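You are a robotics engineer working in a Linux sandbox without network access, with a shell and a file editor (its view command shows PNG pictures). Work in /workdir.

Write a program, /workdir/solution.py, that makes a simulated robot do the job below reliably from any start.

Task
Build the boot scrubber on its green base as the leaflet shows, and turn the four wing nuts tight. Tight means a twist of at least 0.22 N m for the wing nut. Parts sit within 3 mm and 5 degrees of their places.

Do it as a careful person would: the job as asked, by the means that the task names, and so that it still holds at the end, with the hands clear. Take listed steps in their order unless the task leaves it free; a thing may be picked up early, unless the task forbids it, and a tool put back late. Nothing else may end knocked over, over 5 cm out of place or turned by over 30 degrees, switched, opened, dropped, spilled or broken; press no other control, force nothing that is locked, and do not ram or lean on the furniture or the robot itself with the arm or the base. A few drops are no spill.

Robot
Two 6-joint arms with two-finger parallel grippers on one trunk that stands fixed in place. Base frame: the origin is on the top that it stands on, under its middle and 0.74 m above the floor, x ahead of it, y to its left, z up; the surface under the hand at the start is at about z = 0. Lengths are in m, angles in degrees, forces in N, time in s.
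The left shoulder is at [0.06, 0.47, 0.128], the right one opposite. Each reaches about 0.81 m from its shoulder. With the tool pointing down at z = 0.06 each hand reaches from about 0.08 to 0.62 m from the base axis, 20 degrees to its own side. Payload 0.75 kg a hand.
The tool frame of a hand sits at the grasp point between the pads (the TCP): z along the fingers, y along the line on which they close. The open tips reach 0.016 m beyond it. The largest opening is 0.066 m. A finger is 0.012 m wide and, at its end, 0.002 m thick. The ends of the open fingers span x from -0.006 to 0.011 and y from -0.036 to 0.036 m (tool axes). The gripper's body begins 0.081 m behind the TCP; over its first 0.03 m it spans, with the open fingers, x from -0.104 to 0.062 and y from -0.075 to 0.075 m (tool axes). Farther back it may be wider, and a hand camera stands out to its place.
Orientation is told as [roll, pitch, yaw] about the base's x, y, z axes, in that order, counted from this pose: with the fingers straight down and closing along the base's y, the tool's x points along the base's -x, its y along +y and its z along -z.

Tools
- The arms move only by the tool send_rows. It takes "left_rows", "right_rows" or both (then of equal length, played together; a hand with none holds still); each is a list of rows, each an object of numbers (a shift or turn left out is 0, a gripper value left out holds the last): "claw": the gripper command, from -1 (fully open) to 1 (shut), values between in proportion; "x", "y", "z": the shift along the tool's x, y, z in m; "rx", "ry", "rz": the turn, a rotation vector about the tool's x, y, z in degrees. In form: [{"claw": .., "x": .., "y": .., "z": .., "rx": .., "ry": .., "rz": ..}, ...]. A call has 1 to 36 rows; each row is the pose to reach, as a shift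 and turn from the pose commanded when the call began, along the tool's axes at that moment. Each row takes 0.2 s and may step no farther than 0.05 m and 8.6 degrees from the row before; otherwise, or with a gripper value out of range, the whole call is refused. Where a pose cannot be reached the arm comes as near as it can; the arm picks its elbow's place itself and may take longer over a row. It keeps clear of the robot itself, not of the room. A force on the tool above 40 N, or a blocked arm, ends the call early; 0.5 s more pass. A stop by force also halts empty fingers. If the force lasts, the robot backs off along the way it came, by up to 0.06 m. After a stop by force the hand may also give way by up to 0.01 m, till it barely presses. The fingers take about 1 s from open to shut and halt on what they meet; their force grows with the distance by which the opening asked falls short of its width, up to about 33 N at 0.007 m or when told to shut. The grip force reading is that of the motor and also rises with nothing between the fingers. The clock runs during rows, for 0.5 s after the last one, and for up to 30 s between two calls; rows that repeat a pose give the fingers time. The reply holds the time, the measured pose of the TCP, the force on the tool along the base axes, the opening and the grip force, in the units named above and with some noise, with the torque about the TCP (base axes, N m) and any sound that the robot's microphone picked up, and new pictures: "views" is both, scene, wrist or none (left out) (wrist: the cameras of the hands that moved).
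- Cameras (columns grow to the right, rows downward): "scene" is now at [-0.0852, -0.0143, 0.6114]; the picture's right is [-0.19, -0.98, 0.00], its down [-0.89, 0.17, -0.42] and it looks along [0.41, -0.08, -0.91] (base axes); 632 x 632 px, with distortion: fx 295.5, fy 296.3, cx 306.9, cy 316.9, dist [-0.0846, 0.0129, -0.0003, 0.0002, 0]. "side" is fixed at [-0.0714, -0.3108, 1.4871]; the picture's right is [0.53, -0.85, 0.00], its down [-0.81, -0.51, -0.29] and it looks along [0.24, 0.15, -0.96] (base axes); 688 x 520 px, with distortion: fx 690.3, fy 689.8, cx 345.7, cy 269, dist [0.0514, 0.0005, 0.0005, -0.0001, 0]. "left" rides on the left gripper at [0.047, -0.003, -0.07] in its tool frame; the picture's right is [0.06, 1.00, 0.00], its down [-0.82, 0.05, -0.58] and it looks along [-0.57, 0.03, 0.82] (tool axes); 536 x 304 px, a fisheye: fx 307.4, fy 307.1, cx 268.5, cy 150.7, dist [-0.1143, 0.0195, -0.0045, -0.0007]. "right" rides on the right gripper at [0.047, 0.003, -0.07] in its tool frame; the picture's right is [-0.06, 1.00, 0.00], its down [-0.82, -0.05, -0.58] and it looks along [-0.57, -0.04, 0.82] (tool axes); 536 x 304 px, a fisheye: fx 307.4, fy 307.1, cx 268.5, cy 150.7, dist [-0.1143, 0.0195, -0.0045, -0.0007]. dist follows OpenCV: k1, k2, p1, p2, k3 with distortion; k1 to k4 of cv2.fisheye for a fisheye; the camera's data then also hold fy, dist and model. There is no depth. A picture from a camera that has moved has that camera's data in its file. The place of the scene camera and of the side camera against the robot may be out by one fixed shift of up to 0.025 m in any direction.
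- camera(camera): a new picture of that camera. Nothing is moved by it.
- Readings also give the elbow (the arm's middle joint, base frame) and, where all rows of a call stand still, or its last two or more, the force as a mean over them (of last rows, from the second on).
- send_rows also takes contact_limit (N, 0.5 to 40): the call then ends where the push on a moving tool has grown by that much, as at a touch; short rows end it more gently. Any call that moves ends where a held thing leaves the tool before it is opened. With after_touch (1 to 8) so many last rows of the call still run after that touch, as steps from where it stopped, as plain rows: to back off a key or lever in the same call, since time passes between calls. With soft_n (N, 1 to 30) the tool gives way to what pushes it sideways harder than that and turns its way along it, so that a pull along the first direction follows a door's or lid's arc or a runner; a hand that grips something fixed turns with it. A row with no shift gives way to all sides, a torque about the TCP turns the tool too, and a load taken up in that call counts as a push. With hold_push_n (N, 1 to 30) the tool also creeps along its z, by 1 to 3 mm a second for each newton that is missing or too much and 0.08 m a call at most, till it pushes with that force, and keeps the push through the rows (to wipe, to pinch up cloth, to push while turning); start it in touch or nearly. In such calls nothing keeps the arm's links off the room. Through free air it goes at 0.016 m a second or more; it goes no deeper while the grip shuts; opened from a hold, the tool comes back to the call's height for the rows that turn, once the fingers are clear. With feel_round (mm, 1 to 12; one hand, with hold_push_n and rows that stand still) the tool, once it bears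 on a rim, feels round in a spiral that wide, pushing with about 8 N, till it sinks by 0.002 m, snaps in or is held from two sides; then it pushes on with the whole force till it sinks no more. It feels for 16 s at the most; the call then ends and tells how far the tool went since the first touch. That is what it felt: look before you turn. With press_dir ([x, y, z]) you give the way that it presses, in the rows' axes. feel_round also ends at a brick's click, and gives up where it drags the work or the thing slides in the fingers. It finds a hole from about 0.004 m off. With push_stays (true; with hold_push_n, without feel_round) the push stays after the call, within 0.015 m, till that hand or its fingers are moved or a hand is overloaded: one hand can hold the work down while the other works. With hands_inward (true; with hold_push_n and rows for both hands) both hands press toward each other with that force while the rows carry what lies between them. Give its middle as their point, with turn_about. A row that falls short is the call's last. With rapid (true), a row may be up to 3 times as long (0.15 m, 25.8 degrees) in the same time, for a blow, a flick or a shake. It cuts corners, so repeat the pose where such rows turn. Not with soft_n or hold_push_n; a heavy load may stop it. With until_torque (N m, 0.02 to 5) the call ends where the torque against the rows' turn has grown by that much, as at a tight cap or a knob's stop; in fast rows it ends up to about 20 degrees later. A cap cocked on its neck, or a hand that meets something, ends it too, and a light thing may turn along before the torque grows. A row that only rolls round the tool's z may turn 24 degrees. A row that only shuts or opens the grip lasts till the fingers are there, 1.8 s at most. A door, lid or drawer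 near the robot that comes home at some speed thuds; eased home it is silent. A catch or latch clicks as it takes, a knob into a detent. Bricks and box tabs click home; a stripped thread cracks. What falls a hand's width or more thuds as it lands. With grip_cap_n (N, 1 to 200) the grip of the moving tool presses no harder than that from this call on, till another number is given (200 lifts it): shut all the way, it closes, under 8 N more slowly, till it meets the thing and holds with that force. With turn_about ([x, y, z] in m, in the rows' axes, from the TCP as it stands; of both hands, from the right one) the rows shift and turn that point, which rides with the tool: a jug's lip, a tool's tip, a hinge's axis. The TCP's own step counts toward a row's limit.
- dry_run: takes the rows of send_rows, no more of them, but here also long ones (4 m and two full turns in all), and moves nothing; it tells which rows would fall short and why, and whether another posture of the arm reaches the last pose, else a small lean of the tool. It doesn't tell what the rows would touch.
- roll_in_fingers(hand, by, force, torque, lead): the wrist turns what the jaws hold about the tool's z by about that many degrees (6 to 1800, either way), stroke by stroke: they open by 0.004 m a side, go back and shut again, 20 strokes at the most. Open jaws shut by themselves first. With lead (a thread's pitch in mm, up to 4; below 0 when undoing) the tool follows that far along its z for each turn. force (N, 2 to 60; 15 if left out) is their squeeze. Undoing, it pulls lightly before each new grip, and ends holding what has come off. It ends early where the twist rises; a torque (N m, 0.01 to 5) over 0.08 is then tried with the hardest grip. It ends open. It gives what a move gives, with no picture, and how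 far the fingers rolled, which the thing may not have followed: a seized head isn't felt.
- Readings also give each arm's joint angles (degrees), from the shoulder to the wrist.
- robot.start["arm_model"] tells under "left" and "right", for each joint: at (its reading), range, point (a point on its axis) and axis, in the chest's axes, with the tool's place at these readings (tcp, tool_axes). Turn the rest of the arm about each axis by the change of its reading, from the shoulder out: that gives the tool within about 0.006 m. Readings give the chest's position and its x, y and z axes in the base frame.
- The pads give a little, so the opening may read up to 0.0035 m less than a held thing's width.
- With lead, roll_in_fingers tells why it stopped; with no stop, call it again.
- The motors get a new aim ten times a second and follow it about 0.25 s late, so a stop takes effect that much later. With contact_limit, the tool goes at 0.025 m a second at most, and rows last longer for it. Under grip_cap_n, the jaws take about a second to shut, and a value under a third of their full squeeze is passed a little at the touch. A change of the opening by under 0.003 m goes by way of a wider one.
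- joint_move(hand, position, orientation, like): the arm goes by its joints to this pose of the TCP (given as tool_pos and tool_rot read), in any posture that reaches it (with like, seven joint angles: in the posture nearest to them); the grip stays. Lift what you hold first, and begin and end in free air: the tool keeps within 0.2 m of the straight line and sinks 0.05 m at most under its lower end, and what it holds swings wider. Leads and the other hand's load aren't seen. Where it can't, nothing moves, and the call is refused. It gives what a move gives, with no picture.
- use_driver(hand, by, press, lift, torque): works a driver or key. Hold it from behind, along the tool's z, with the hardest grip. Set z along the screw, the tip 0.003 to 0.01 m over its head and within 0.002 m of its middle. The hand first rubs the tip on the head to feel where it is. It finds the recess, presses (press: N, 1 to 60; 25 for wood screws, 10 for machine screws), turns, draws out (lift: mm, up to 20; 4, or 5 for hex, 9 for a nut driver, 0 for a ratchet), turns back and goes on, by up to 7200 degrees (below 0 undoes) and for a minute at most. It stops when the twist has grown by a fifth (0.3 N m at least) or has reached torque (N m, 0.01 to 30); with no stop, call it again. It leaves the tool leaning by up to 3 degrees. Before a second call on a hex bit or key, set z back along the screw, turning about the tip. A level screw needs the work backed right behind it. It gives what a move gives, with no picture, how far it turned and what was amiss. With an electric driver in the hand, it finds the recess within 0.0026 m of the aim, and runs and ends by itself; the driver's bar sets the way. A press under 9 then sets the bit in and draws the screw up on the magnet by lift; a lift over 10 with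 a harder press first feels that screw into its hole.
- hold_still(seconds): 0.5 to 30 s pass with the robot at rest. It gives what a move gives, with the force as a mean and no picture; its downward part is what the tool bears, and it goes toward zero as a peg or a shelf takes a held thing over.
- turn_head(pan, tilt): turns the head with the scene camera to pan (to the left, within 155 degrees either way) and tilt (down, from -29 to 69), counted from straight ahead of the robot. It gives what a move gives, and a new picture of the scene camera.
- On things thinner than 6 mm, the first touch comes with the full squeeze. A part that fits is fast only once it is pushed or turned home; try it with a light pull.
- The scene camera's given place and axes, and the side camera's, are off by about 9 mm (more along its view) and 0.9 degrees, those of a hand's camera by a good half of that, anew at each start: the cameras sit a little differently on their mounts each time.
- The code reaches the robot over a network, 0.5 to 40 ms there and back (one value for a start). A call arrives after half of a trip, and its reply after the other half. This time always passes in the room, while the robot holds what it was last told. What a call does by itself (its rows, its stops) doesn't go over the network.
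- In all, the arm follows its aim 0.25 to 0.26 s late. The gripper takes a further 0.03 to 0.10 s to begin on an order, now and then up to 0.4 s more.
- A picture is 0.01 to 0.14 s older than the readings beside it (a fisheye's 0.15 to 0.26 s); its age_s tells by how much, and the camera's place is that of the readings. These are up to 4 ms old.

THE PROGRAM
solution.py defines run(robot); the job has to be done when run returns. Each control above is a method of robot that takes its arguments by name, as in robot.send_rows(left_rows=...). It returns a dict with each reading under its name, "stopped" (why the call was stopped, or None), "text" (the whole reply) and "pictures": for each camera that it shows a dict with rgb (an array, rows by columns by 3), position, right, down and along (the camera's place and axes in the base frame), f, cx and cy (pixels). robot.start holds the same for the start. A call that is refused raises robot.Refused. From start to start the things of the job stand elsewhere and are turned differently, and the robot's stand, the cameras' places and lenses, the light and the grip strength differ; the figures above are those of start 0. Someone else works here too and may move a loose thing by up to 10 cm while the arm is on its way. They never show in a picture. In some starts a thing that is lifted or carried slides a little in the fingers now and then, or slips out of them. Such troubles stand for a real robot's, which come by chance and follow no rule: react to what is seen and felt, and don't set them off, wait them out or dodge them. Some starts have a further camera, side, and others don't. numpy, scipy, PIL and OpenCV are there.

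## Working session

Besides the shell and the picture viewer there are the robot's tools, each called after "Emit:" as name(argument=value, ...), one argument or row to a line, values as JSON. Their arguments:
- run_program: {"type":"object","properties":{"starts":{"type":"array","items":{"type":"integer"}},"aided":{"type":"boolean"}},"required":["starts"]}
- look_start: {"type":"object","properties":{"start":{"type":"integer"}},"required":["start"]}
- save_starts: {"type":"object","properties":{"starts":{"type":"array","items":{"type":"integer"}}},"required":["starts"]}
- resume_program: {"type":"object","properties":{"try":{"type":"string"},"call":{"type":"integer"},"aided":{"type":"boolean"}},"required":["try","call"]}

Start 0 reads:
time_s: 0.0
left_tool_pos: [0.3954, 0.4699, 0.2343]
left_tool_rot: [0.1, 1.2, 0.2]
left_wrist_force: [0.1, 0.6, 0.6]
left_wrist_torque: [0.0, -0.01, -0.03]
left_opening: 0.0659
left_gripper_force: 0.1
left_joint angles: [0.0, -3.8, 0.0, 93.3, -0.1, 91.7, 0.2]
left_elbow: [0.0991, 0.4698, 0.4309]
right_tool_pos: [0.2782, -0.4138, 0.2429]
right_tool_rot: [-0.3, 1.0, 0.0]
right_wrist_force: [0.2, -0.5, -0.3]
right_wrist_torque: [-0.01, 0.0, 0.01]
right_opening: 0.0659
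right_gripper_force: 0.1
right_joint angles: [14.5, -24.6, 0.0, 111.3, -0.1, 94.3, 14.5]
right_elbow: [-0.0081, -0.4879, 0.4258]
chest position: [0.0002, 0.0001, 0.128]
chest axes: [[1.0, 0.0, 0.0], [0.0, 1.0, 0.0], [0.0, 0.0, 1.0]]
head pan, tilt: [-10.8, 65.3]
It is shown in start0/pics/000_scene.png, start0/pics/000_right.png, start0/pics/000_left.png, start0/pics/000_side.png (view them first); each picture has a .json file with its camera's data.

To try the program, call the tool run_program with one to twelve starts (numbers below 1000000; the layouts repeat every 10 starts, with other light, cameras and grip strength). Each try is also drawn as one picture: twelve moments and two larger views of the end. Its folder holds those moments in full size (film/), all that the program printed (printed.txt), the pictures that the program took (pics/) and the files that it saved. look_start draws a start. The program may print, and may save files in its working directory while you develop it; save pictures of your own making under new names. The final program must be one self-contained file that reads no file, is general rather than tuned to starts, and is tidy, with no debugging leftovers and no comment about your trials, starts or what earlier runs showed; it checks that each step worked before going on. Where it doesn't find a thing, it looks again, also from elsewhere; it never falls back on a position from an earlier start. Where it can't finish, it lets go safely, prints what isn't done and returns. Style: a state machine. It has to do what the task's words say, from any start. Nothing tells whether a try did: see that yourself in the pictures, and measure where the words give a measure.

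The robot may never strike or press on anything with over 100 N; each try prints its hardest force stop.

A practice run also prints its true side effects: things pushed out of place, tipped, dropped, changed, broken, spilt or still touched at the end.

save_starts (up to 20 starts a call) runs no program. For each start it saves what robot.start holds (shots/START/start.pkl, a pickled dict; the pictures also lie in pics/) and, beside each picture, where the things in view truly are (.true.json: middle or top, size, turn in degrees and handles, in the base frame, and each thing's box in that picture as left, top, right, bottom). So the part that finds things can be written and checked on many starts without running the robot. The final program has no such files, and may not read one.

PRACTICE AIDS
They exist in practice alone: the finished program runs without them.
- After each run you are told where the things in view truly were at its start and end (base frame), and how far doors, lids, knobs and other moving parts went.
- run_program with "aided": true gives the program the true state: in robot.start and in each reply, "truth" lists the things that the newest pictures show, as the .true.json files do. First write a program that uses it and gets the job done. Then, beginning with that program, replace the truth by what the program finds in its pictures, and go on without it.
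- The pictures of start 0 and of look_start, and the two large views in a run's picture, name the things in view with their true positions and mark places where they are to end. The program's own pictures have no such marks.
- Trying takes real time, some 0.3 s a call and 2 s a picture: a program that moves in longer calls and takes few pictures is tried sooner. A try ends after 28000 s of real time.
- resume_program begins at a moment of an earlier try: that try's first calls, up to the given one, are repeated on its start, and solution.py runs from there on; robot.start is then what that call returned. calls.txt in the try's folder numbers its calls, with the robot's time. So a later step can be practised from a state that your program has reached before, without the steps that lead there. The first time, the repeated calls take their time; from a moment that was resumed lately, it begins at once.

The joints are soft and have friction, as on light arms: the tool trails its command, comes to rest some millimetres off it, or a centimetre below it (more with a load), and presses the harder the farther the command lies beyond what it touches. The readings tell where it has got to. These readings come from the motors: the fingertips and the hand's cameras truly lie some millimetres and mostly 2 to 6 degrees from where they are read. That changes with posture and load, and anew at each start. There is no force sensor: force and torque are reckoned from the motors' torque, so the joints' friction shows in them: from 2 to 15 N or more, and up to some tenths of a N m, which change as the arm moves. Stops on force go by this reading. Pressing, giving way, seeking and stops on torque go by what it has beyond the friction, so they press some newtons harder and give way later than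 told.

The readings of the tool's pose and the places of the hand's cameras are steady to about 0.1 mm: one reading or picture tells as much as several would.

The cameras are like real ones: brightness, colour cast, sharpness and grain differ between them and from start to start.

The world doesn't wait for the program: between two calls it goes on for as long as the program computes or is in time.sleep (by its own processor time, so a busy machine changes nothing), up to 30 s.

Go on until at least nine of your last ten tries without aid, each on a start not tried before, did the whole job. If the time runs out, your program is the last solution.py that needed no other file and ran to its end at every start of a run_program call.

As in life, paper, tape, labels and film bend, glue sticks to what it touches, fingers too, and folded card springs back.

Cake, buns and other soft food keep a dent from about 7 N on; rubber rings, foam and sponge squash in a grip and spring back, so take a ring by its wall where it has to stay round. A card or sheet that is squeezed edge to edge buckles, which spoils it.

```bash
cd /workdir; ls -laR . | head -50; cat start0/pics/*.json; nproc; free -g; python3 -c "import cv2, scipy, numpy; print(cv2.__version__, scipy.__version__, numpy.__version__)"; python3 --version
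```

```text
.:
total 16
drwxr-xr-x  4 agent agent 4096 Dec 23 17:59 .
drwxr-xr-x 22 root  root  4096 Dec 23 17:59 ..
drwxr-xr-x  2 agent agent 4096 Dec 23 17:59 pics
drwxr-xr-x  3 agent agent 4096 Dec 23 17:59 start0

./pics:
total 8
drwxr-xr-x 2 agent agent 4096 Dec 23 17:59 .
drwxr-xr-x 4 agent agent 4096 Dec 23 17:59 ..

./start0:
total 12
drwxr-xr-x 3 agent agent 4096 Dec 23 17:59 .
drwxr-xr-x 4 agent agent 4096 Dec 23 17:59 ..
drwxr-xr-x 2 agent agent 4096 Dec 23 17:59 pics

./start0/pics:
total 1476
drwxr-xr-x 2 agent agent   4096 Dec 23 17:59 .
drwxr-xr-x 3 agent agent   4096 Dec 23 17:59 ..
-rw-r--r-- 1 agent agent    274 Jan  1  1970 000_left.json
-rw-r--r-- 1 agent agent 203293 Jan  1  1970 000_left.png
-rw-r--r-- 1 agent agent    278 Jan  1  1970 000_right.json
-rw-r--r-- 1 agent agent 260841 Jan  1  1970 000_right.png
-rw-r--r-- 1 agent agent    277 Jan  1  1970 000_scene.json
-rw-r--r-- 1 agent agent 486284 Jan  1  1970 000_scene.png
-rw-r--r-- 1 agent agent    276 Jan  1  1970 000_side.json
-rw-r--r-- 1 agent agent 530553 Jan  1  1970 000_side.png
{"position": [0.3494, 0.4666, 0.3044], "right": [-0.0628, 0.998, 0.0028], "down": [0.828, 0.0506, 0.5585], "along": [0.5572, 0.0373, -0.8295], "f": 307.4, "cx": 268.5, "cy": 150.7, "fy": 307.1, "dist": [-0.1143, 0.0195, -0.0045, -0.0007], "model": "fisheye", "age_s": 0.179}{"position": [0.2315, -0.4111, 0.3137], "right": [0.0611, 0.9981, -0.007], "down": [0.8261, -0.0466, 0.5617], "along": [0.5604, -0.0401, -0.8273], "f": 307.4, "cx": 268.5, "cy": 150.7, "fy": 307.1, "dist": [-0.1143, 0.0195, -0.0045, -0.0007], "model": "fisheye", "age_s": 0.162}{"position": [-0.0852, -0.0143, 0.6114], "right": [-0.1871, -0.9823, 0.0], "down": [-0.8924, 0.17, -0.418], "along": [0.4106, -0.0782, -0.9084], "f": 295.5, "cx": 306.9,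 "cy": 316.9, "fy": 296.3, "dist": [-0.0846, 0.0129, -0.0003, 0.0002, 0], "model": "radial", "age_s": 0.111}{"position": [-0.0714, -0.3108, 1.4871], "right": [0.5283, -0.8491, 0.0], "down": [-0.8134, -0.506, -0.287], "along": [0.2437, 0.1516, -0.9579], "f": 690.3, "cx": 345.7, "cy": 269.0, "fy": 689.8, "dist": [0.0514, 0.0005, 0.0005, -0.0001, 0], "model": "radial", "age_s": 0.128}2
               total        used        free      shared  buff/cache   available
Mem:               3           0           3           0           0           3
Swap:              0           0           0
4.12.0 1.16.1 2.3.5
Python 3.13.15
```

View /workdir/start0/pics/000_scene.png

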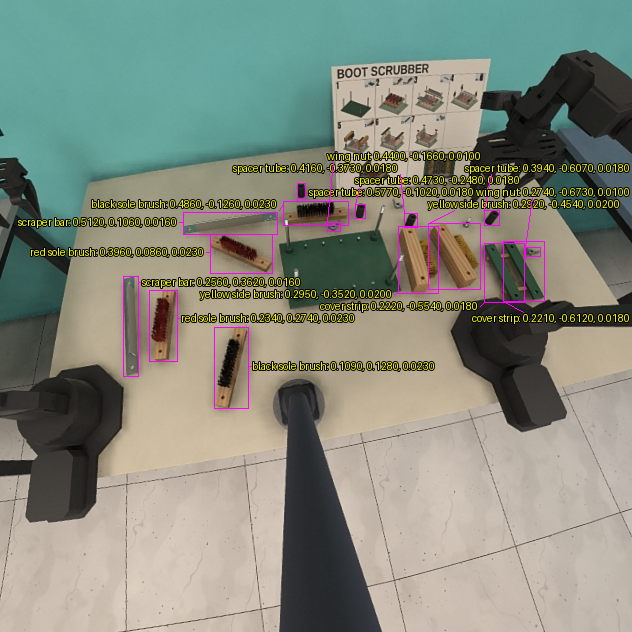

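View /workdir/start0/pics/000_right.png

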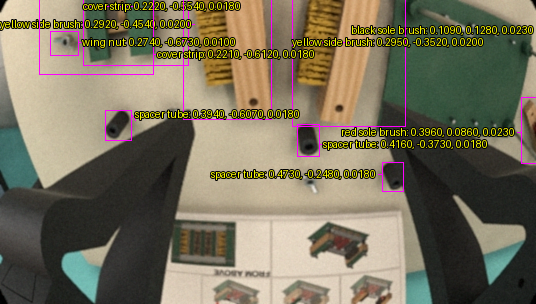

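View /workdir/start0/pics/000_left.png

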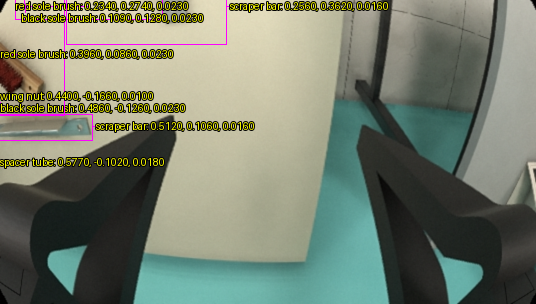

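View /workdir/start0/pics/000_side.png

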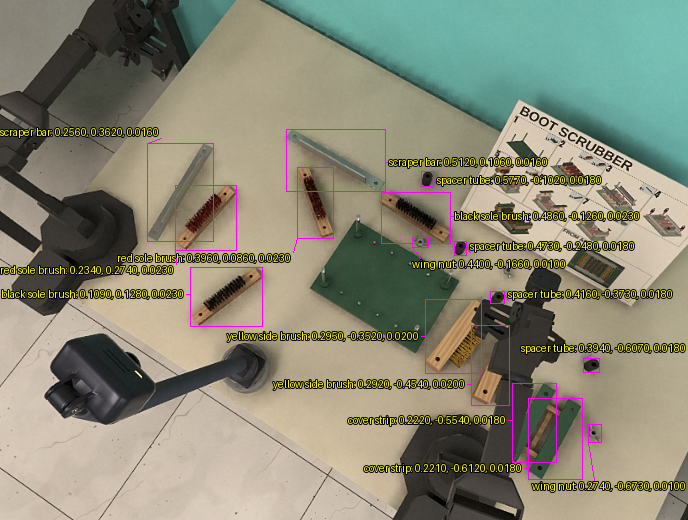

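Emit:
save_starts(
  starts=[0,1,2,3,4,5,6,7,8,9,10,11,12,13,14,15,16,17,18,19],
)

```text
shots/0: start.pkl, pics/000_scene.true.json, pics/000_right.true.json, pics/000_left.true.json, pics/000_side.true.json
shots/1: start.pkl, pics/000_scene.true.json, pics/000_right.true.json, pics/000_left.true.json, pics/000_side.true.json
shots/2: start.pkl, pics/000_scene.true.json, pics/000_right.true.json, pics/000_left.true.json, pics/000_side.true.json
shots/3: start.pkl, pics/000_scene.true.json, pics/000_right.true.json, pics/000_left.true.json, pics/000_side.true.json
shots/4: start.pkl, pics/000_scene.true.json, pics/000_right.true.json, pics/000_left.true.json, pics/000_side.true.json
shots/5: start.pkl, pics/000_scene.true.json, pics/000_right.true.json, pics/000_left.true.json, pics/000_side.true.json
shots/6: start.pkl, pics/000_scene.true.json, pics/000_right.true.json, pics/000_left.true.json, pics/000_side.true.json
shots/7: start.pkl, pics/000_scene.true.json, pics/000_right.true.json, pics/000_left.true.json, pics/000_side.true.json
shots/8: start.pkl, pics/000_scene.true.json, pics/000_right.true.json, pics/000_left.true.json, pics/000_side.true.json
shots/9: start.pkl, pics/000_scene.true.json, pics/000_right.true.json, pics/000_left.true.json, pics/000_side.true.json
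shots/10: start.pkl, pics/000_scene.true.json, pics/000_right.true.json, pics/000_left.true.json, pics/000_side.true.json
shots/11: start.pkl, pics/000_scene.true.json, pics/000_right.true.json, pics/000_left.true.json, pics/000_side.true.json
shots/12: start.pkl, pics/000_scene.true.json, pics/000_right.true.json, pics/000_left.true.json, pics/000_side.true.json
shots/13: start.pkl, pics/000_scene.true.json, pics/000_right.true.json, pics/000_left.true.json, pics/000_side.true.json
shots/14: start.pkl, pics/000_scene.true.json, pics/000_right.true.json, pics/000_left.true.json, pics/000_side.true.json
shots/15: start.pkl, pics/000_scene.true.json, pics/000_right.true.json, pics/000_left.true.json, pics/000_side.true.json
shots/16: start.pkl, pics/000_scene.true.json, pics/000_right.true.json, pics/000_left.true.json, pics/000_side.true.json
shots/17: start.pkl, pics/000_scene.true.json, pics/000_right.true.json, pics/000_left.true.json, pics/000_side.true.json
shots/18: start.pkl, pics/000_scene.true.json, pics/000_right.true.json, pics/000_left.true.json, pics/000_side.true.json
shots/19: start.pkl, pics/000_scene.true.json, pics/000_right.true.json, pics/000_left.true.json, pics/000_side.true.json
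```

```bash
cd /workdir; ls -R shots | head -40; cat shots/0/pics/000_scene.true.json
```

```text
shots:
0
1
10
11
12
13
14
15
16
17
18
19
2
3
4
5
6
7
8
9

shots/0:
pics
start.pkl

shots/0/pics:
000_left.json
000_left.png
000_left.true.json
000_right.json
000_right.png
000_right.true.json
000_scene.json
000_scene.png
000_scene.true.json
000_side.json
000_side.png
000_side.true.json

{"time_s": 0.0, "things": [{"name": "black sole brush", "centre": [0.486, -0.126, 0.023], "size": [0.028, 0.17, 0.045], "yaw": 177.0, "tilt": 0, "foot_top_z": [0.0, 0.045], "box": [283, 201, 348, 225]}, {"name": "red sole brush", "centre": [0.396, 0.086, 0.023], "size": [0.028, 0.17, 0.045], "yaw": -38.0, "tilt": 0, "foot_top_z": [0.0, 0.045], "box": [210, 234, 272, 273]}, {"name": "red sole brush", "centre": [0.234, 0.274, 0.023], "size": [0.028, 0.17, 0.045], "yaw": -96.0, "tilt": 0, "foot_top_z": [0.0, 0.045], "box": [149, 290, 177, 361]}, {"name": "black sole brush", "centre": [0.109, 0.128, 0.023], "size": [0.028, 0.17, 0.045], "yaw": -109.0, "tilt": 0, "foot_top_z": [0.0, 0.045], "box": [214, 327, 248, 408]}, {"name": "scraper bar", "centre": [0.256, 0.362, 0.016], "size": [0.256, 0.026, 0.032], "yaw": 6.0, "tilt": 0, "foot_top_z": [0.0, 0.032], "box": [123, 276, 138, 376]}, {"name": "yellow side brush", "centre": [0.295, -0.352, 0.02], "size": [0.063, 0.17, 0.04], "yaw": -97.0, "tilt": 0, "foot_top_z": [0.0, 0.04], "box": [398, 226, 438, 293]}, {"name": "cover strip", "centre": [0.222, -0.554, 0.018], "size": [0.028, 0.17, 0.008], "yaw": -91.0, "tilt": 0, "foot_top_z": [0.014, 0.022], "box": [484, 243, 524, 302]}, {"name": "scraper bar", "centre": [0.512, 0.106, 0.016], "size": [0.256, 0.026, 0.032], "yaw": -90.0, "tilt": 0, "foot_top_z": [0.0, 0.032], "box": [183, 212, 277, 234]}, {"name":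 "yellow side brush", "centre": [0.292, -0.454, 0.02], "size": [0.063, 0.17, 0.04], "yaw": -85.0, "tilt": 0, "foot_top_z": [0.0, 0.04], "box": [428, 223, 480, 289]}, {"name": "cover strip", "centre": [0.221, -0.612, 0.018], "size": [0.028, 0.17, 0.008], "yaw": -91.0, "tilt": 0, "foot_top_z": [0.014, 0.022], "box": [503, 241, 544, 301]}, {"name": "spacer tube", "centre": [0.577, -0.102, 0.018], "size": [0.023, 0.023, 0.035], "yaw": -14.0, "tilt": 0, "foot_top_z": [0.0, 0.035], "box": [297, 183, 305, 198]}, {"name": "spacer tube", "centre": [0.473, -0.248, 0.018], "size": [0.023, 0.023, 0.035], "yaw": -33.0, "tilt": 0, "foot_top_z": [0.0, 0.035], "box": [355, 204, 365, 218]}, {"name": "spacer tube", "centre": [0.394, -0.607, 0.018], "size": [0.023, 0.023, 0.035], "yaw": 157.0, "tilt": 0, "foot_top_z": [0.0, 0.035], "box": [484, 210, 499, 225]}, {"name": "spacer tube", "centre": [0.416, -0.373, 0.018], "size": [0.023, 0.023, 0.035], "yaw": -97.0, "tilt": 0, "foot_top_z": [0.0, 0.035], "box": [404, 213, 417, 227]}, {"name": "wing nut", "centre": [0.274, -0.673, 0.01], "size": [0.039, 0.018, 0.019], "yaw": 61.0, "tilt": 0, "foot_top_z": [0.0, 0.019], "box": [525, 247, 540, 256]}, {"name": "wing nut", "centre": [0.44, -0.166, 0.01], "size": [0.039, 0.018, 0.019], "yaw": 98.0, "tilt": 0, "foot_top_z": [0.0, 0.019], "box": [327, 222, 340, 231]}]}
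```

```bash
cd /workdir; python3 -c "
import pickle,json,numpy as np
s=pickle.load(open('shots/0/start.pkl','rb'))
for k,v in s.items():
    if k=='pictures':
        for c,p in v.items(): print(c,{a:(b.shape if a=='rgb' else b) for a,b in p.items()})
    else: print(k,':',v)
"
python3 -c "
import json,glob
for i in range(10):
    seen={}
    for f in glob.glob(f'/workdir/shots/{i}/pics/*.true.json'):
        for t in json.load(open(f))['things']:
            seen[(t['name'],tuple(t['centre']))]=t
    print('start',i,len(seen))
    for k in sorted(seen): 
        t=seen[k]; print('   ',t['name'],t['centre'],t['yaw'], t['size'] if i==0 else '')
" | head -120
```

```text
stopped : None
text : time_s: 0.0
left_tool_pos: [0.3954, 0.4699, 0.2343]
left_tool_rot: [0.1, 1.2, 0.2]
left_wrist_force: [0.1, 0.6, 0.6]
left_wrist_torque: [0.0, -0.01, -0.03]
left_opening: 0.0659
left_gripper_force: 0.1
left_joint angles: [0.0, -3.8, 0.0, 93.3, -0.1, 91.7, 0.2]
left_elbow: [0.0991, 0.4698, 0.4309]
right_tool_pos: [0.2782, -0.4138, 0.2429]
right_tool_rot: [-0.3, 1.0, 0.0]
right_wrist_force: [0.2, -0.5, -0.3]
right_wrist_torque: [-0.01, 0.0, 0.01]
right_opening: 0.0659
right_gripper_force: 0.1
right_joint angles: [14.5, -24.6, 0.0, 111.3, -0.1, 94.3, 14.5]
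right_elbow: [-0.0081, -0.4879, 0.4258]
chest position: [0.0002, 0.0001, 0.128]
chest axes: [[1.0, 0.0, 0.0], [0.0, 1.0, 0.0], [0.0, 0.0, 1.0]]
head pan, tilt: [-10.8, 65.3]
time_s : 0.0
left_tool_pos : [0.3954, 0.4699, 0.2343]
left_tool_rot : [0.1, 1.2, 0.2]
left_wrist_force : [0.1, 0.6, 0.6]
left_wrist_torque : [0.0, -0.01, -0.03]
left_opening : 0.0659
left_gripper_force : 0.1
left_joint angles : [0.0, -3.8, 0.0, 93.3, -0.1, 91.7, 0.2]
left_elbow : [0.0991, 0.4698, 0.4309]
right_tool_pos : [0.2782, -0.4138, 0.2429]
right_tool_rot : [-0.3, 1.0, 0.0]
right_wrist_force : [0.2, -0.5, -0.3]
right_wrist_torque : [-0.01, 0.0, 0.01]
right_opening : 0.0659
right_gripper_force : 0.1
right_joint angles : [14.5, -24.6, 0.0, 111.3, -0.1, 94.3, 14.5]
right_elbow : [-0.0081, -0.4879, 0.4258]
chest position : [0.0002, 0.0001, 0.128]
chest axes : [[1.0, 0.0, 0.0], [0.0, 1.0, 0.0], [0.0, 0.0, 1.0]]
head pan, tilt : [-10.8, 65.3]
scene {'position': array([-0.0852, -0.0143,  0.6114]), 'right': array([-0.1871, -0.9823,  0.    ]), 'down': array([-0.8924,  0.17  , -0.418 ]), 'along': array([ 0.4106, -0.0782, -0.9084]), 'f': 295.5, 'cx': 306.9, 'cy': 316.9, 'fy': 296.3, 'dist': array([-0.0846,  0.0129, -0.0003,  0.0002,  0.    ]), 'model': 'radial', 'age_s': 0.111, 'rgb': (632, 632, 3)}
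right {'position': array([ 0.2315, -0.4111,  0.3137]), 'right': array([ 0.0611,  0.9981, -0.007 ]), 'down': array([ 0.8261, -0.0466,  0.5617]), 'along': array([ 0.5604, -0.0401, -0.8273]), 'f': 307.4, 'cx': 268.5, 'cy': 150.7, 'fy': 307.1, 'dist': array([-0.1143,  0.0195, -0.0045, -0.0007]), 'model': 'fisheye', 'age_s': 0.162, 'rgb': (304, 536, 3)}
left {'position': array([0.3494, 0.4666, 0.3044]), 'right': array([-0.0628,  0.998 ,  0.0028]), 'down': array([0.828 , 0.0506, 0.5585]), 'along': array([ 0.5572,  0.0373, -0.8295]), 'f': 307.4, 'cx': 268.5, 'cy': 150.7, 'fy': 307.1, 'dist': array([-0.1143,  0.0195, -0.0045, -0.0007]), 'model': 'fisheye', 'age_s': 0.179, 'rgb': (304, 536, 3)}
side {'position': array([-0.0714, -0.3108,  1.4871]), 'right': array([ 0.5283, -0.8491,  0.    ]), 'down': array([-0.8134, -0.506 , -0.287 ]), 'along': array([ 0.2437,  0.1516, -0.9579]), 'f': 690.3, 'cx': 345.7, 'cy': 269.0, 'fy': 689.8, 'dist': array([ 0.0514,  0.0005,  0.0005, -0.0001,  0.    ]), 'model': 'radial', 'age_s': 0.128, 'rgb': (520, 688, 3)}
arm_model : {'left': {'at': [0.05, -3.82, 0.0, 93.3, -0.09, 91.74, 0.21], 'range': [[-175.0, 175.0], [-104.0, 70.0], [0.0, 0.0], [2.0, 178.0], [-175.0, 175.0], [-105.0, 126.0], [-175.0, 175.0]], 'point': [[0.06, 0.47, -0.048], [0.06, 0.47, 0.0], [0.06, 0.47, 0.0], [0.0994, 0.47, 0.3033], [0.2994, 0.4698, 0.3052], [0.3994, 0.4697, 0.3061], [0.3972, 0.4699, 0.2014]], 'axis': [[0.0, 0.0, -1.0], [0.0009, 1.0, 0.0], [0.0, 0.0, 0.0], [0.0009, 1.0, 0.0], [-1.0, 0.0009, -0.0092], [0.0009, 1.0, 0.0016], [0.0212, -0.0017, 0.9998]], 'slides': [False, False, False, False, False, False, False], 'tcp': [0.3953, 0.47, 0.1064], 'tool_axes': [[-0.9998, -0.0037, 0.0204], [-0.0037, 1.0, 0.0017], [-0.0204, 0.0017, -0.9998]]}, 'right': {'at': [14.51, -24.6, 0.0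, 111.34, -0.08, 94.31, 14.51], 'range': [[-175.0, 175.0], [-104.0, 70.0], [0.0, 0.0], [2.0, 178.0], [-175.0, 175.0], [-105.0, 126.0], [-175.0, 175.0]], 'point': [[0.06, -0.47, -0.048], [0.06, -0.47, 0.0], [0.06, -0.47, 0.0], [-0.0085, -0.4877, 0.2976], [0.1848, -0.4377, 0.309], [0.2815, -0.4127, 0.3146], [0.2796, -0.4133, 0.2099]], 'axis': [[0.0, 0.0, 1.0], [-0.2505, 0.9681, 0.0], [0.0, 0.0, 0.0], [-0.2505, 0.9681, 0.0], [0.9665, 0.2501, 0.0568], [-0.2505, 0.9681, -0.0014], [-0.0175, -0.006, -0.9998]], 'slides': [False, False, False, False, False, False, False], 'tcp': [0.2781, -0.4139, 0.1149], 'tool_axes': [[-0.9999, 0.0009, 0.0167], [0.0008, 1.0, -0.006], [-0.0167, -0.006, -0.9998]]}}
start 0 16
    black sole brush [0.109, 0.128, 0.023] -109.0 [0.028, 0.17, 0.045]
    black sole brush [0.486, -0.126, 0.023] 177.0 [0.028, 0.17, 0.045]
    cover strip [0.221, -0.612, 0.018] -91.0 [0.028, 0.17, 0.008]
    cover strip [0.222, -0.554, 0.018] -91.0 [0.028, 0.17, 0.008]
    red sole brush [0.234, 0.274, 0.023] -96.0 [0.028, 0.17, 0.045]
    red sole brush [0.396, 0.086, 0.023] -38.0 [0.028, 0.17, 0.045]
    scraper bar [0.256, 0.362, 0.016] 6.0 [0.256, 0.026, 0.032]
    scraper bar [0.512, 0.106, 0.016] -90.0 [0.256, 0.026, 0.032]
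    spacer tube [0.394, -0.607, 0.018] 157.0 [0.023, 0.023, 0.035]
    spacer tube [0.416, -0.373, 0.018] -97.0 [0.023, 0.023, 0.035]
    spacer tube [0.473, -0.248, 0.018] -33.0 [0.023, 0.023, 0.035]
    spacer tube [0.577, -0.102, 0.018] -14.0 [0.023, 0.023, 0.035]
    wing nut [0.274, -0.673, 0.01] 61.0 [0.039, 0.018, 0.019]
    wing nut [0.44, -0.166, 0.01] 98.0 [0.039, 0.018, 0.019]
    yellow side brush [0.292, -0.454, 0.02] -85.0 [0.063, 0.17, 0.04]
    yellow side brush [0.295, -0.352, 0.02] -97.0 [0.063, 0.17, 0.04]
start 1 16
    black sole brush [0.148, 0.286, 0.023] 95.0 
    black sole brush [0.3, 0.488, 0.023] 154.0 
    cover strip [0.277, -0.334, 0.018] -94.0 
    cover strip [0.281, -0.276, 0.018] -94.0 
    red sole brush [0.165, 0.352, 0.023] -83.0 
    red sole brush [0.531, 0.387, 0.023] -26.0 
    scraper bar [0.394, 0.448, 0.016] -92.0 
    scraper bar [0.446, 0.361, 0.016] -90.0 
    spacer tube [0.393, -0.042, 0.018] 160.0 
    spacer tube [0.433, -0.435, 0.018] 7.0 
    spacer tube [0.444, -0.162, 0.018] -4.0 
    spacer tube [0.53, 0.131, 0.018] -151.0 
    wing nut [0.405, 0.2, 0.01] 149.0 
    wing nut [0.442, 0.072, 0.01] -124.0 
    yellow side brush [0.178, -0.196, 0.02] -87.0 
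    yellow side brush [0.211, -0.095, 0.02] -83.0 
start 2 16
    black sole brush [0.303, 0.144, 0.023] -98.0 
    black sole brush [0.688, 0.126, 0.023] -32.0 
    cover strip [0.284, -0.45, 0.018] -84.0 
    cover strip [0.29, -0.508, 0.018] -84.0 
    red sole brush [0.294, 0.226, 0.023] -108.0 
    red sole brush [0.301, 0.322, 0.023] 85.0 
    scraper bar [0.409, 0.429, 0.016] 160.0 
    scraper bar [0.476, 0.212, 0.016] -73.0 
    spacer tube [0.389, -0.57, 0.018] 145.0 
    spacer tube [0.423, -0.311, 0.018] 72.0 
    spacer tube [0.471, -0.42, 0.018] -47.0 
    spacer tube [0.513, -0.173, 0.018] 136.0 
    wing nut [0.42, -0.473, 0.01] 36.0 
    wing nut [0.476, -0.349, 0.01] -19.0 
    yellow side brush [0.278, -0.247, 0.02] -100.0 
    yellow side brush [0.305, -0.345, 0.02] -90.0 
start 3 16
    black sole brush [0.261, 0.346, 0.023] -88.0 
    black sole brush [0.268, 0.452, 0.023] -72.0 
    cover strip [0.184, -0.235, 0.018] -79.0 
    cover strip [0.196, -0.292, 0.018] -79.0 
    red sole brush [0.284, 0.593, 0.023] 51.0 
    red sole brush [0.553, 0.172, 0.023] 53.0 
    scraper bar [0.427, 0.481, 0.016] -93.0 
    scraper bar [0.572, 0.393, 0.016] -128.0 
    spacer tube [0.368, -0.269, 0.018] 147.0 
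    spacer tube [0.385, -0.337, 0.018] 119.0 
    spacer tube [0.506, 0.023, 0.018] -90.0 
    spacer tube [0.513, -0.163, 0.018] -108.0 
    wing nut [0.382, -0.215, 0.01] 0.0 
    wing nut [0.505, -0.069, 0.01] 110.0 
    yellow side brush [0.31, -0.15, 0.02] -87.0 
    yellow side brush [0.333, -0.06, 0.02] -90.0 
start 4 16
    black sole brush [0.104, 0.138, 0.023] 119.0 
    black sole brush [0.279, 0.392, 0.023] -92.0 
    cover strip [0.334, -0.381, 0.018] -91.0 
    cover strip [0.335, -0.323, 0.018] -91.0 
    red sole brush [0.225, 0.322, 0.023] -89.0 
    red sole brush [0.272, 0.457, 0.023] 84.0 
    scraper bar [0.434, 0.372, 0.016] -85.0 
    scraper bar [0.619, 0.281, 0.016] 135.0 
    spacer tube [0.471, 0.144, 0.018] 128.0 
    spacer tube [0.48, -0.354, 0.018] -64.0 
    spacer tube [0.494, -0.173, 0.018] 62.0 
    spacer tube [0.578, 0.055, 0.018] 95.0 
    wing nut [0.465, -0.007, 0.01] 90.0 
    wing nut [0.576, 0.134, 0.01] 7.0 
    yellow side brush [0.265, -0.132, 0.02] -90.0 
    yellow side brush [0.271, -0.233, 0.02] -103.0 
start 5 16
    black sole brush [0.151, 0.228, 0.023] -98.0 
    black sole brush [0.222, 0.378, 0.023] -75.0 
    cover strip [0.176, -0.249, 0.018] -73.0 
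    cover strip [0.192, -0.305, 0.018] -73.0 
    red sole brush [0.247, 0.297, 0.023] 97.0 
    red sole brush [0.348, 0.502, 0.023] -42.0 
    scraper bar [0.458, 0.348, 0.016] -93.0 
    scraper bar [0.551, 0.357, 0.016] 79.0 
    spacer tube [0.481, 0.067, 0.018] -49.0 
    spacer tube [0.504, -0.082, 0.018] -160.0 
    spacer tube [0.531, 0.022, 0.018] 39.0 
    spacer tube [0.586, 0.081, 0.018] -92.0 
    wing nut [0.463, -0.076, 0.01] -92.0 
    wing nut [0.47, 0.122, 0.01] 93.0 
    yellow side brush [0.299, -0.149, 0.02] -92.0 
    yellow side brush [0.387, -0.253, 0.02] -86.0 
start 6 16
    black sole brush [0.371, 0.341, 0.023] 83.0 
    black sole brush [0.394, 0.491, 0.023] -101.0 
    cover strip [0.302, -0.229, 0.018] -88.0 
    cover strip [0.304, -0.287, 0.018] -88.0 
    red sole brush [0.242, 0.615, 0.023] -123.0 
    red sole brush [0.381, 0.41, 0.023] -92.0 
    scraper bar [0.571, 0.446, 0.016] 105.0 
    scraper bar [0.619, 0.249, 0.016] 1.0 
    spacer tube [0.421, -0.236, 0.018] 126.0 
    spacer tube [0.451, -0.319, 0.018] -135.0 
    spacer tube [0.456, -0.028, 0.018] -111.0 
    spacer tube [0.519, -0.141, 0.018] -98.0 
    wing nut [0.375, -0.366, 0.01] -128.0 
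    wing nut [0.488, -0.244, 0.01] -45.0 
    yellow side brush [0.299, -0.05, 0.02] -85.0 
    yellow side brush [0.34, -0.14, 0.02] -91.0 
start 7 16
```

```bash
cd /workdir; mkdir -p v; python3 -c "
import pickle,cv2,numpy as np
ims=[]
for i in range(10):
    s=pickle.load(open(f'shots/{i}/start.pkl','rb'))
    im=s['pictures']['scene']['rgb']
    print(i,im.shape,list(s['pictures']),s['head pan, tilt'] if 'head pan, tilt' in s else None, s['pictures']['scene']['position'], s['pictures']['scene']['f'])
    ims.append(cv2.resize(im,(632,632))[30:480])
m=np.vstack([np.hstack(ims[0:3]),np.hstack(ims[3:6]),np.hstack(ims[6:9])])
cv2.imwrite('v/m.png',m[...,::-1])
"
```

```text
0 (632, 632, 3) ['scene', 'right', 'left', 'side'] [-10.8, 65.3] [-0.0852 -0.0143  0.6114] 295.5
1 (632, 632, 3) ['scene', 'right', 'left', 'side'] [7.9, 57.2] [-0.0707  0.0124  0.6232] 323.5
2 (632, 632, 3) ['scene', 'right', 'left', 'side'] [-4.7, 53.4] [-0.0641 -0.0079  0.6294] 308.7
3 (632, 632, 3) ['scene', 'right', 'left', 'side'] [16.4, 57.3] [-0.0736  0.0255  0.623 ] 366.7
4 (632, 632, 3) ['scene', 'right', 'left', 'side'] [5.7, 60.5] [-0.0758  0.0084  0.618 ] 370.7
5 (632, 632, 3) ['scene', 'right', 'left', 'side'] [7.0, 65.3] [-0.0845  0.0093  0.6113] 321.9
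6 (632, 632, 3) ['scene', 'right', 'left', 'side'] [14.6, 57.9] [-0.0738  0.0226  0.6221] 372.8
7 (632, 632, 3) ['scene', 'right', 'left', 'side'] [12.7, 51.8] [-0.0638  0.0217  0.6321] 346.5
8 (632, 632, 3) ['scene', 'right', 'left', 'side'] [-11.7, 61.0] [-0.0779 -0.0171  0.6174] 373.4
9 (632, 632, 3) ['scene', 'right', 'left', 'side'] [3.9, 50.2] [-0.0592  0.0068  0.6349] 365.7
```

View /workdir/v/m.png

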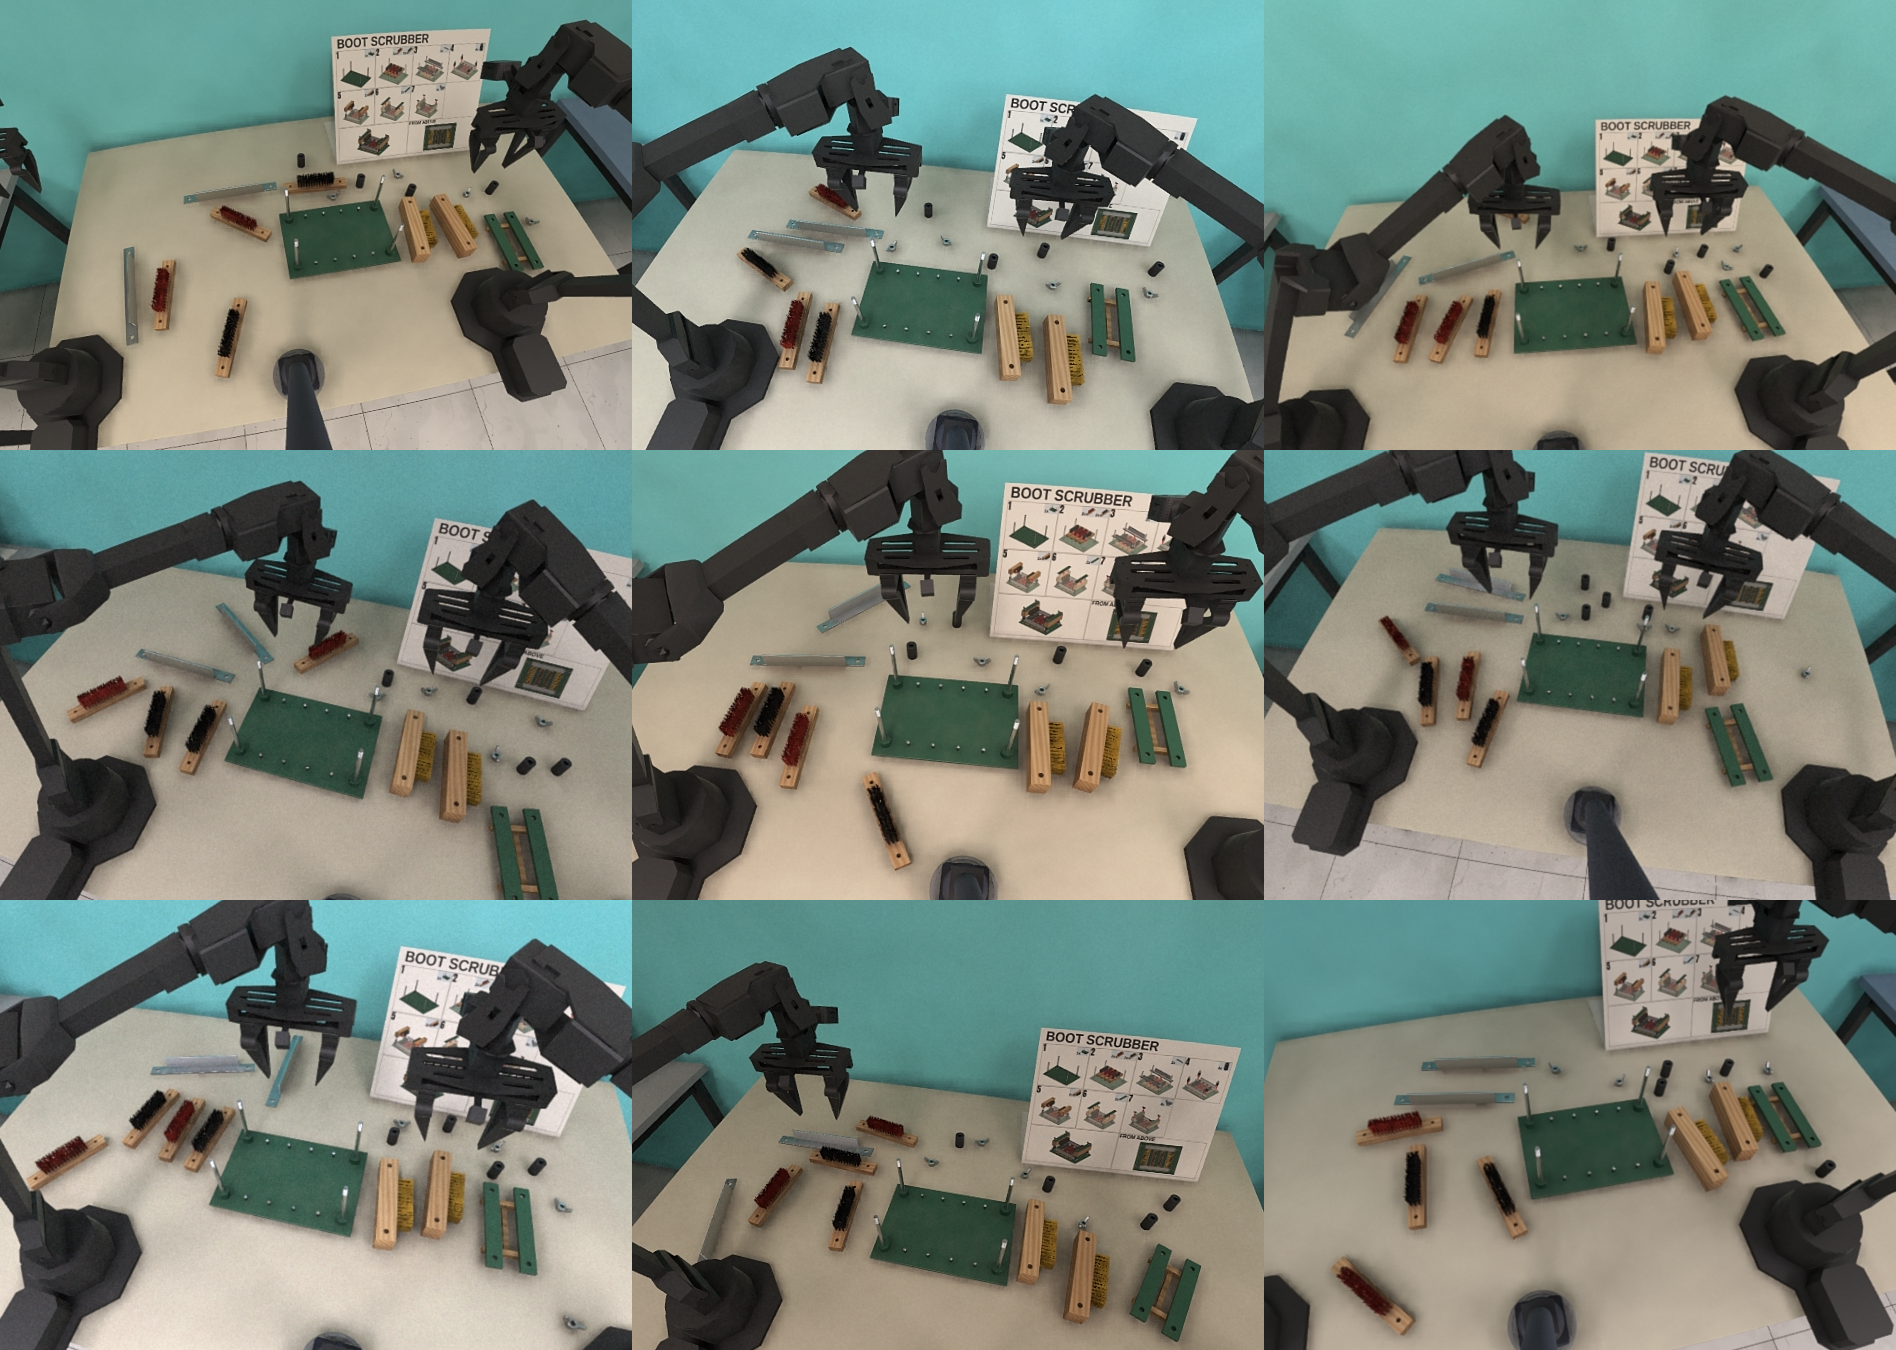

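```bash
mkdir -p /workdir/dev && cd /workdir/dev && cat > geo.py <<'EOF'
import numpy as np, cv2, pickle
from scipy.spatial.transform import Rotation as Rot
R0 = np.diag([-1., 1., -1.])
def rpy2R(rpy): return Rot.from_euler('xyz', rpy, degrees=True).as_matrix() @ R0
def R2rpy(R): return Rot.from_matrix(R @ R0).as_euler('xyz', degrees=True)
def camR(p): 
    M=np.array([p['right'],p['down'],p['along']],float).T
    u,_,vt=np.linalg.svd(M); return u@vt
def Kmat(p): return np.array([[p['f'],0,p['cx']],[0,p['fy'],p['cy']],[0,0,1.]])
def rays(p, uv):
    uv=np.asarray(uv,float).reshape(-1,1,2)
    if p['model']=='fisheye': n=cv2.fisheye.undistortPoints(uv,Kmat(p),np.asarray(p['dist'],float))
    else: n=cv2.undistortPoints(uv,Kmat(p),np.asarray(p['dist'],float))
    n=n.reshape(-1,2); d=np.c_[n,np.ones(len(n))]
    return d/np.linalg.norm(d,axis=1,keepdims=True)
def onplane(p,uv,z):
    d=rays(p,uv)@camR(p).T; o=np.asarray(p['position'])
    return o+d*((z-o[2])/d[:,2])[:,None]
def proj(p,P):
    X=(np.asarray(P,float).reshape(-1,3)-p['position'])@camR(p)
    if p['model']=='fisheye': return cv2.fisheye.projectPoints(X.reshape(-1,1,3),np.zeros(3),np.zeros(3),Kmat(p),np.asarray(p['dist'],float))[0].reshape(-1,2)
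    return cv2.projectPoints(X,np.zeros(3),np.zeros(3),Kmat(p),np.asarray(p['dist'],float))[0].reshape(-1,2)
def tri(ps,uvs):
    A=np.zeros((3,3));b=np.zeros(3)
    for p,uv in zip(ps,uvs):
        d=(rays(p,uv)@camR(p).T)[0]; M=np.eye(3)-np.outer(d,d); A+=M;b+=M@p['position']
    return np.linalg.solve(A,b)
EOF
python3 -c "
from geo import *
s=pickle.load(open('../shots/0/start.pkl','rb'))
a,b=s['pictures']['scene'],s['pictures']['side']
for n,u,v in [('tl',(332,66),(517,99)),('bl',(337,163),(459,207)),('br',(480,153),(632,304))]:
    print(n,tri([a,b],[u,v]))
print(onplane(a,[(280,236),(380,230),(400,287),(290,307)],0.012))
print(onplane(b,[(358,224),(460,287),(416,352),(310,290)],0.012))
for i in range(20):
    s=pickle.load(open(f'../shots/{i}/start.pkl','rb'))
    print(i,[(c,p['rgb'].shape[:2],p['f']) for c,p in s['pictures'].items()], s['pictures']['left']['dist'], s['left_tool_pos'], s['right_tool_pos'],s['arm_model']['left']['point'][0])
"
```

```text
tl [ 0.72062431 -0.22410835  0.25603351]
bl [ 0.52631738 -0.21652241  0.11987838]
br [ 0.53547278 -0.62368299  0.09939405]
[[ 0.42322507 -0.04064415  0.012     ]
 [ 0.39522988 -0.30059982  0.012     ]
 [ 0.22075145 -0.2966062   0.012     ]
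 [ 0.21712288 -0.03285279  0.012     ]]
[[ 0.40944612 -0.04460421  0.012     ]
 [ 0.40204566 -0.3137988   0.012     ]
 [ 0.22542023 -0.30417456  0.012     ]
 [ 0.221015   -0.03595675  0.012     ]]
0 [('scene', (632, 632), 295.5), ('right', (304, 536), 307.4), ('left', (304, 536), 307.4), ('side', (520, 688), 690.3)] [-0.1143  0.0195 -0.0045 -0.0007] [0.3954, 0.4699, 0.2343] [0.2782, -0.4138, 0.2429] [0.06, 0.47, -0.048]
1 [('scene', (632, 632), 323.5), ('right', (304, 536), 307.4), ('left', (304, 536), 307.4), ('side', (520, 688), 710.3)] [-0.1143  0.0195 -0.0045 -0.0007] [0.3073, 0.1754, 0.2497] [0.3343, -0.1075, 0.2128] [0.06, 0.47, -0.048]
2 [('scene', (632, 632), 308.7), ('right', (304, 536), 307.4), ('left', (304, 536), 307.4), ('side', (520, 688), 656.4)] [-0.1143  0.0195 -0.0045 -0.0007] [0.3495, 0.0439, 0.2115] [0.3327, -0.2531, 0.2422] [0.06, 0.47, -0.048]
3 [('scene', (632, 632), 366.7), ('right', (304, 536), 307.4), ('left', (304, 536), 307.4), ('side', (520, 688), 710.3)] [-0.1143  0.0195 -0.0045 -0.0007] [0.3747, 0.1834, 0.2132] [0.3448, -0.0687, 0.2384] [0.06, 0.47, -0.048]
4 [('scene', (632, 632), 370.7), ('right', (304, 536), 307.4), ('left', (304, 536), 307.4), ('side', (520, 688), 546.6)] [-0.1143  0.0195 -0.0045 -0.0007] [0.3402, 0.0939, 0.2514] [0.287, -0.2065, 0.2809] [0.06, 0.47, -0.048]
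5 [('scene', (632, 632), 321.9), ('right', (304, 536), 307.4), ('left', (304, 536), 307.4), ('side', (520, 688), 512.7)] [-0.1143  0.0195 -0.0045 -0.0007] [0.3049, 0.1791, 0.234] [0.3336, -0.1118, 0.2131] [0.06, 0.47, -0.048]
6 [('scene', (632, 632), 372.8), ('right', (304, 536), 307.4), ('left', (304, 536), 307.4), ('side', (520, 688), 710.3)] [-0.1143  0.0195 -0.0045 -0.0007] [0.3256, 0.1373, 0.2672] [0.275, -0.0845, 0.2574] [0.06, 0.47, -0.048]
7 [('scene', (632, 632), 346.5), ('right', (304, 536), 307.4), ('left', (304, 536), 307.4), ('side', (520, 688), 496.6)] [-0.1143  0.0195 -0.0045 -0.0007] [0.3523, 0.3311, 0.259] [0.3958, -0.4715, 0.2529] [0.06, 0.47, -0.048]
8 [('scene', (632, 632), 373.4), ('right', (304, 536), 307.4), ('left', (304, 536), 307.4), ('side', (520, 688), 592.7)] [-0.1143  0.0195 -0.0045 -0.0007] [0.3955, 0.4708, 0.2499] [0.3578, -0.3898, 0.2569] [0.06, 0.47, -0.048]
9 [('scene', (632, 632), 365.7), ('right', (304, 536), 307.4), ('left', (304, 536), 307.4), ('side', (520, 688), 523.3)] [-0.1143  0.0195 -0.0045 -0.0007] [0.2836, 0.0528, 0.2672] [0.2744, -0.2242, 0.311] [0.06, 0.47, -0.048]
10 [('scene', (632, 632), 326.6), ('right', (304, 536), 307.4), ('left', (304, 536), 307.4), ('side', (520, 688), 512.7)] [-0.1143  0.0195 -0.0045 -0.0007] [0.3957, 0.4702, 0.2554] [0.3765, -0.3922, 0.2626] [0.06, 0.47, -0.048]
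11 [('scene', (632, 632), 341.0), ('right', (304, 536), 307.4), ('left', (304, 536), 307.4), ('side', (520, 688), 710.3)] [-0.1143  0.0195 -0.0045 -0.0007] [0.3086, 0.1729, 0.2627] [0.3216, -0.1425, 0.2135] [0.06, 0.47, -0.048]
12 [('scene', (632, 632), 329.0), ('right', (304, 536), 307.4), ('left', (304, 536), 307.4), ('side', (520, 688), 529.8)] [-0.1143  0.0195 -0.0045 -0.0007] [0.3383, 0.0981, 0.2126] [0.3767, -0.3218, 0.2361] [0.06, 0.47, -0.048]
13 [('scene', (632, 632), 322.1), ('right', (304, 536), 307.4), ('left', (304, 536), 307.4), ('side', (520, 688), 710.3)] [-0.1143  0.0195 -0.0045 -0.0007] [0.3124, 0.1665, 0.2843] [0.3335, -0.1118, 0.25] [0.06, 0.47, -0.048]
14 [('scene', (632, 632), 282.0), ('right', (304, 536), 307.4), ('left', (304, 536), 307.4), ('side', (520, 688), 707.9)] [-0.1143  0.0195 -0.0045 -0.0007] [0.3444, 0.073, 0.2121] [0.3581, -0.2137, 0.214] [0.06, 0.47, -0.048]
15 [('scene', (632, 632), 346.2), ('right', (304, 536), 307.4), ('left', (304, 536), 307.4), ('side', (520, 688), 710.3)] [-0.1143  0.0195 -0.0045 -0.0007] [0.2991, 0.1885, 0.2597] [0.3276, -0.1292, 0.2137] [0.06, 0.47, -0.048]
16 [('scene', (632, 632), 358.5), ('right', (304, 536), 307.4), ('left', (304, 536), 307.4), ('side', (520, 688), 625.6)] [-0.1143  0.0195 -0.0045 -0.0007] [0.3697, 0.194, 0.2139] [0.3416, -0.0826, 0.2125] [0.06, 0.47, -0.048]
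17 [('scene', (632, 632), 330.3), ('right', (304, 536), 307.4), ('left', (304, 536), 307.4), ('side', (520, 688), 464.4)] [-0.1143  0.0195 -0.0045 -0.0007] [0.3369, 0.4074, 0.2757] [0.396, -0.4713, 0.2695] [0.06, 0.47, -0.048]
18 [('scene', (632, 632), 332.8), ('right', (304, 536), 307.4), ('left', (304, 536), 307.4), ('side', (520, 688), 512.7)] [-0.1143  0.0195 -0.0045 -0.0007] [0.287, 0.0085, 0.2117] [0.3503, -0.4289, 0.3322] [0.06, 0.47, -0.048]
19 [('scene', (632, 632), 334.9), ('right', (304, 536), 307.4), ('left', (304, 536), 307.4), ('side', (520, 688), 459.7)] [-0.1143  0.0195 -0.0045 -0.0007] [0.3429, 0.0825, 0.248] [0.3195, -0.2702, 0.2443] [0.06, 0.47, -0.048]
```

```bash
cd /workdir/dev && cat > exp_head.py <<'EOF'
import numpy as np, pickle, time
from scipy.spatial.transform import Rotation as Rot
np.set_printoptions(precision=4, suppress=True, linewidth=160)
R0 = np.diag([-1., 1., -1.])
def rpy2R(rpy): return Rot.from_euler('xyz', rpy, degrees=True).as_matrix() @ R0
def R2rpy(R): return Rot.from_matrix(R @ R0).as_euler('xyz', degrees=True)
LOG=[]
class Arm:
    def __init__(s, robot, side):
        s.robot, s.side = robot, side
        s.r = robot.start
        s.p = np.array(s.r[side+'_tool_pos']); s.R = rpy2R(s.r[side+'_tool_rot'])
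    def pos(s): return np.array(s.r[s.side+'_tool_pos'])
    def rot(s): return rpy2R(s.r[s.side+'_tool_rot'])
    def rows(s, p, R, step=0.04, ang=7, hold=1, claw=None):
        d = s.R.T@(np.asarray(p)-s.p); rv = Rot.from_matrix(s.R.T@R).as_rotvec(degrees=True)
        n = max(1,int(np.ceil(max(np.linalg.norm(d)/step, np.linalg.norm(rv)/ang))))
        rows=[]
        for i in list(range(1,n+1))+[n]*hold:
            f=i/n
            row=dict(zip(['x','y','z','rx','ry','rz'],[float(v) for v in np.r_[d*f,rv*f]]))
            if claw is not None: row['claw']=claw
            rows.append(row)
        return rows
    def go(s, p, rpy, views='none', tag='', step=0.04, ang=7, hold=1, claw=None, **kw):
        R = rpy2R(rpy) if np.ndim(rpy)==1 else rpy
        rows=s.rows(p,R,step,ang,hold,claw)
        s.r = s.robot.send_rows(**{s.side+'_rows':rows}, views=views, **kw)
        s.p, s.R = np.array(p,float), R
        s.rep(tag)
        return s.r
    def rep(s,tag=''):
        r=s.r
        print(tag, s.side, 't',r['time_s'],'cmd',s.p,'err mm',(s.pos()-s.p)*1e3,'rot',Rot.from_matrix(s.rot()@s.R.T).as_rotvec(degrees=True).round(1),'F',r[s.side+'_wrist_force'],'T',r[s.side+'_wrist_torque'],'open',r[s.side+'_opening'],r[s.side+'_gripper_force'],'stop',r['stopped'])
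        LOG.append((tag,s.side,s.p.copy(),s.R.copy(),r))
def dump():
    pickle.dump(LOG,open('log.pkl','wb'))
EOF
cat > e1.py <<'EOF'
def run(robot):
    R=Arm(robot,'right'); L=Arm(robot,'left')
    t=time.time()
    for y in (-0.5,-0.4,-0.3):
        r=R.go([0.48,y,0.27],[0,-10,0],views='wrist',tag='leaf')
    print(r['text'])
    print(time.time()-t)
    for yaw in (0,40,90):
        R.go([0.30,-0.17,0.2],[0,0,yaw],views='wrist',tag='base')
    R.go([0.20,-0.17,0.2],[0,0,0],views='both',tag='base')
    r=robot.dry_run(right_rows=[dict(x=-0.9)])
    print(r)
    dump()
EOF
cat exp_head.py e1.py > ../solution.py
```

```text
(no output)
```

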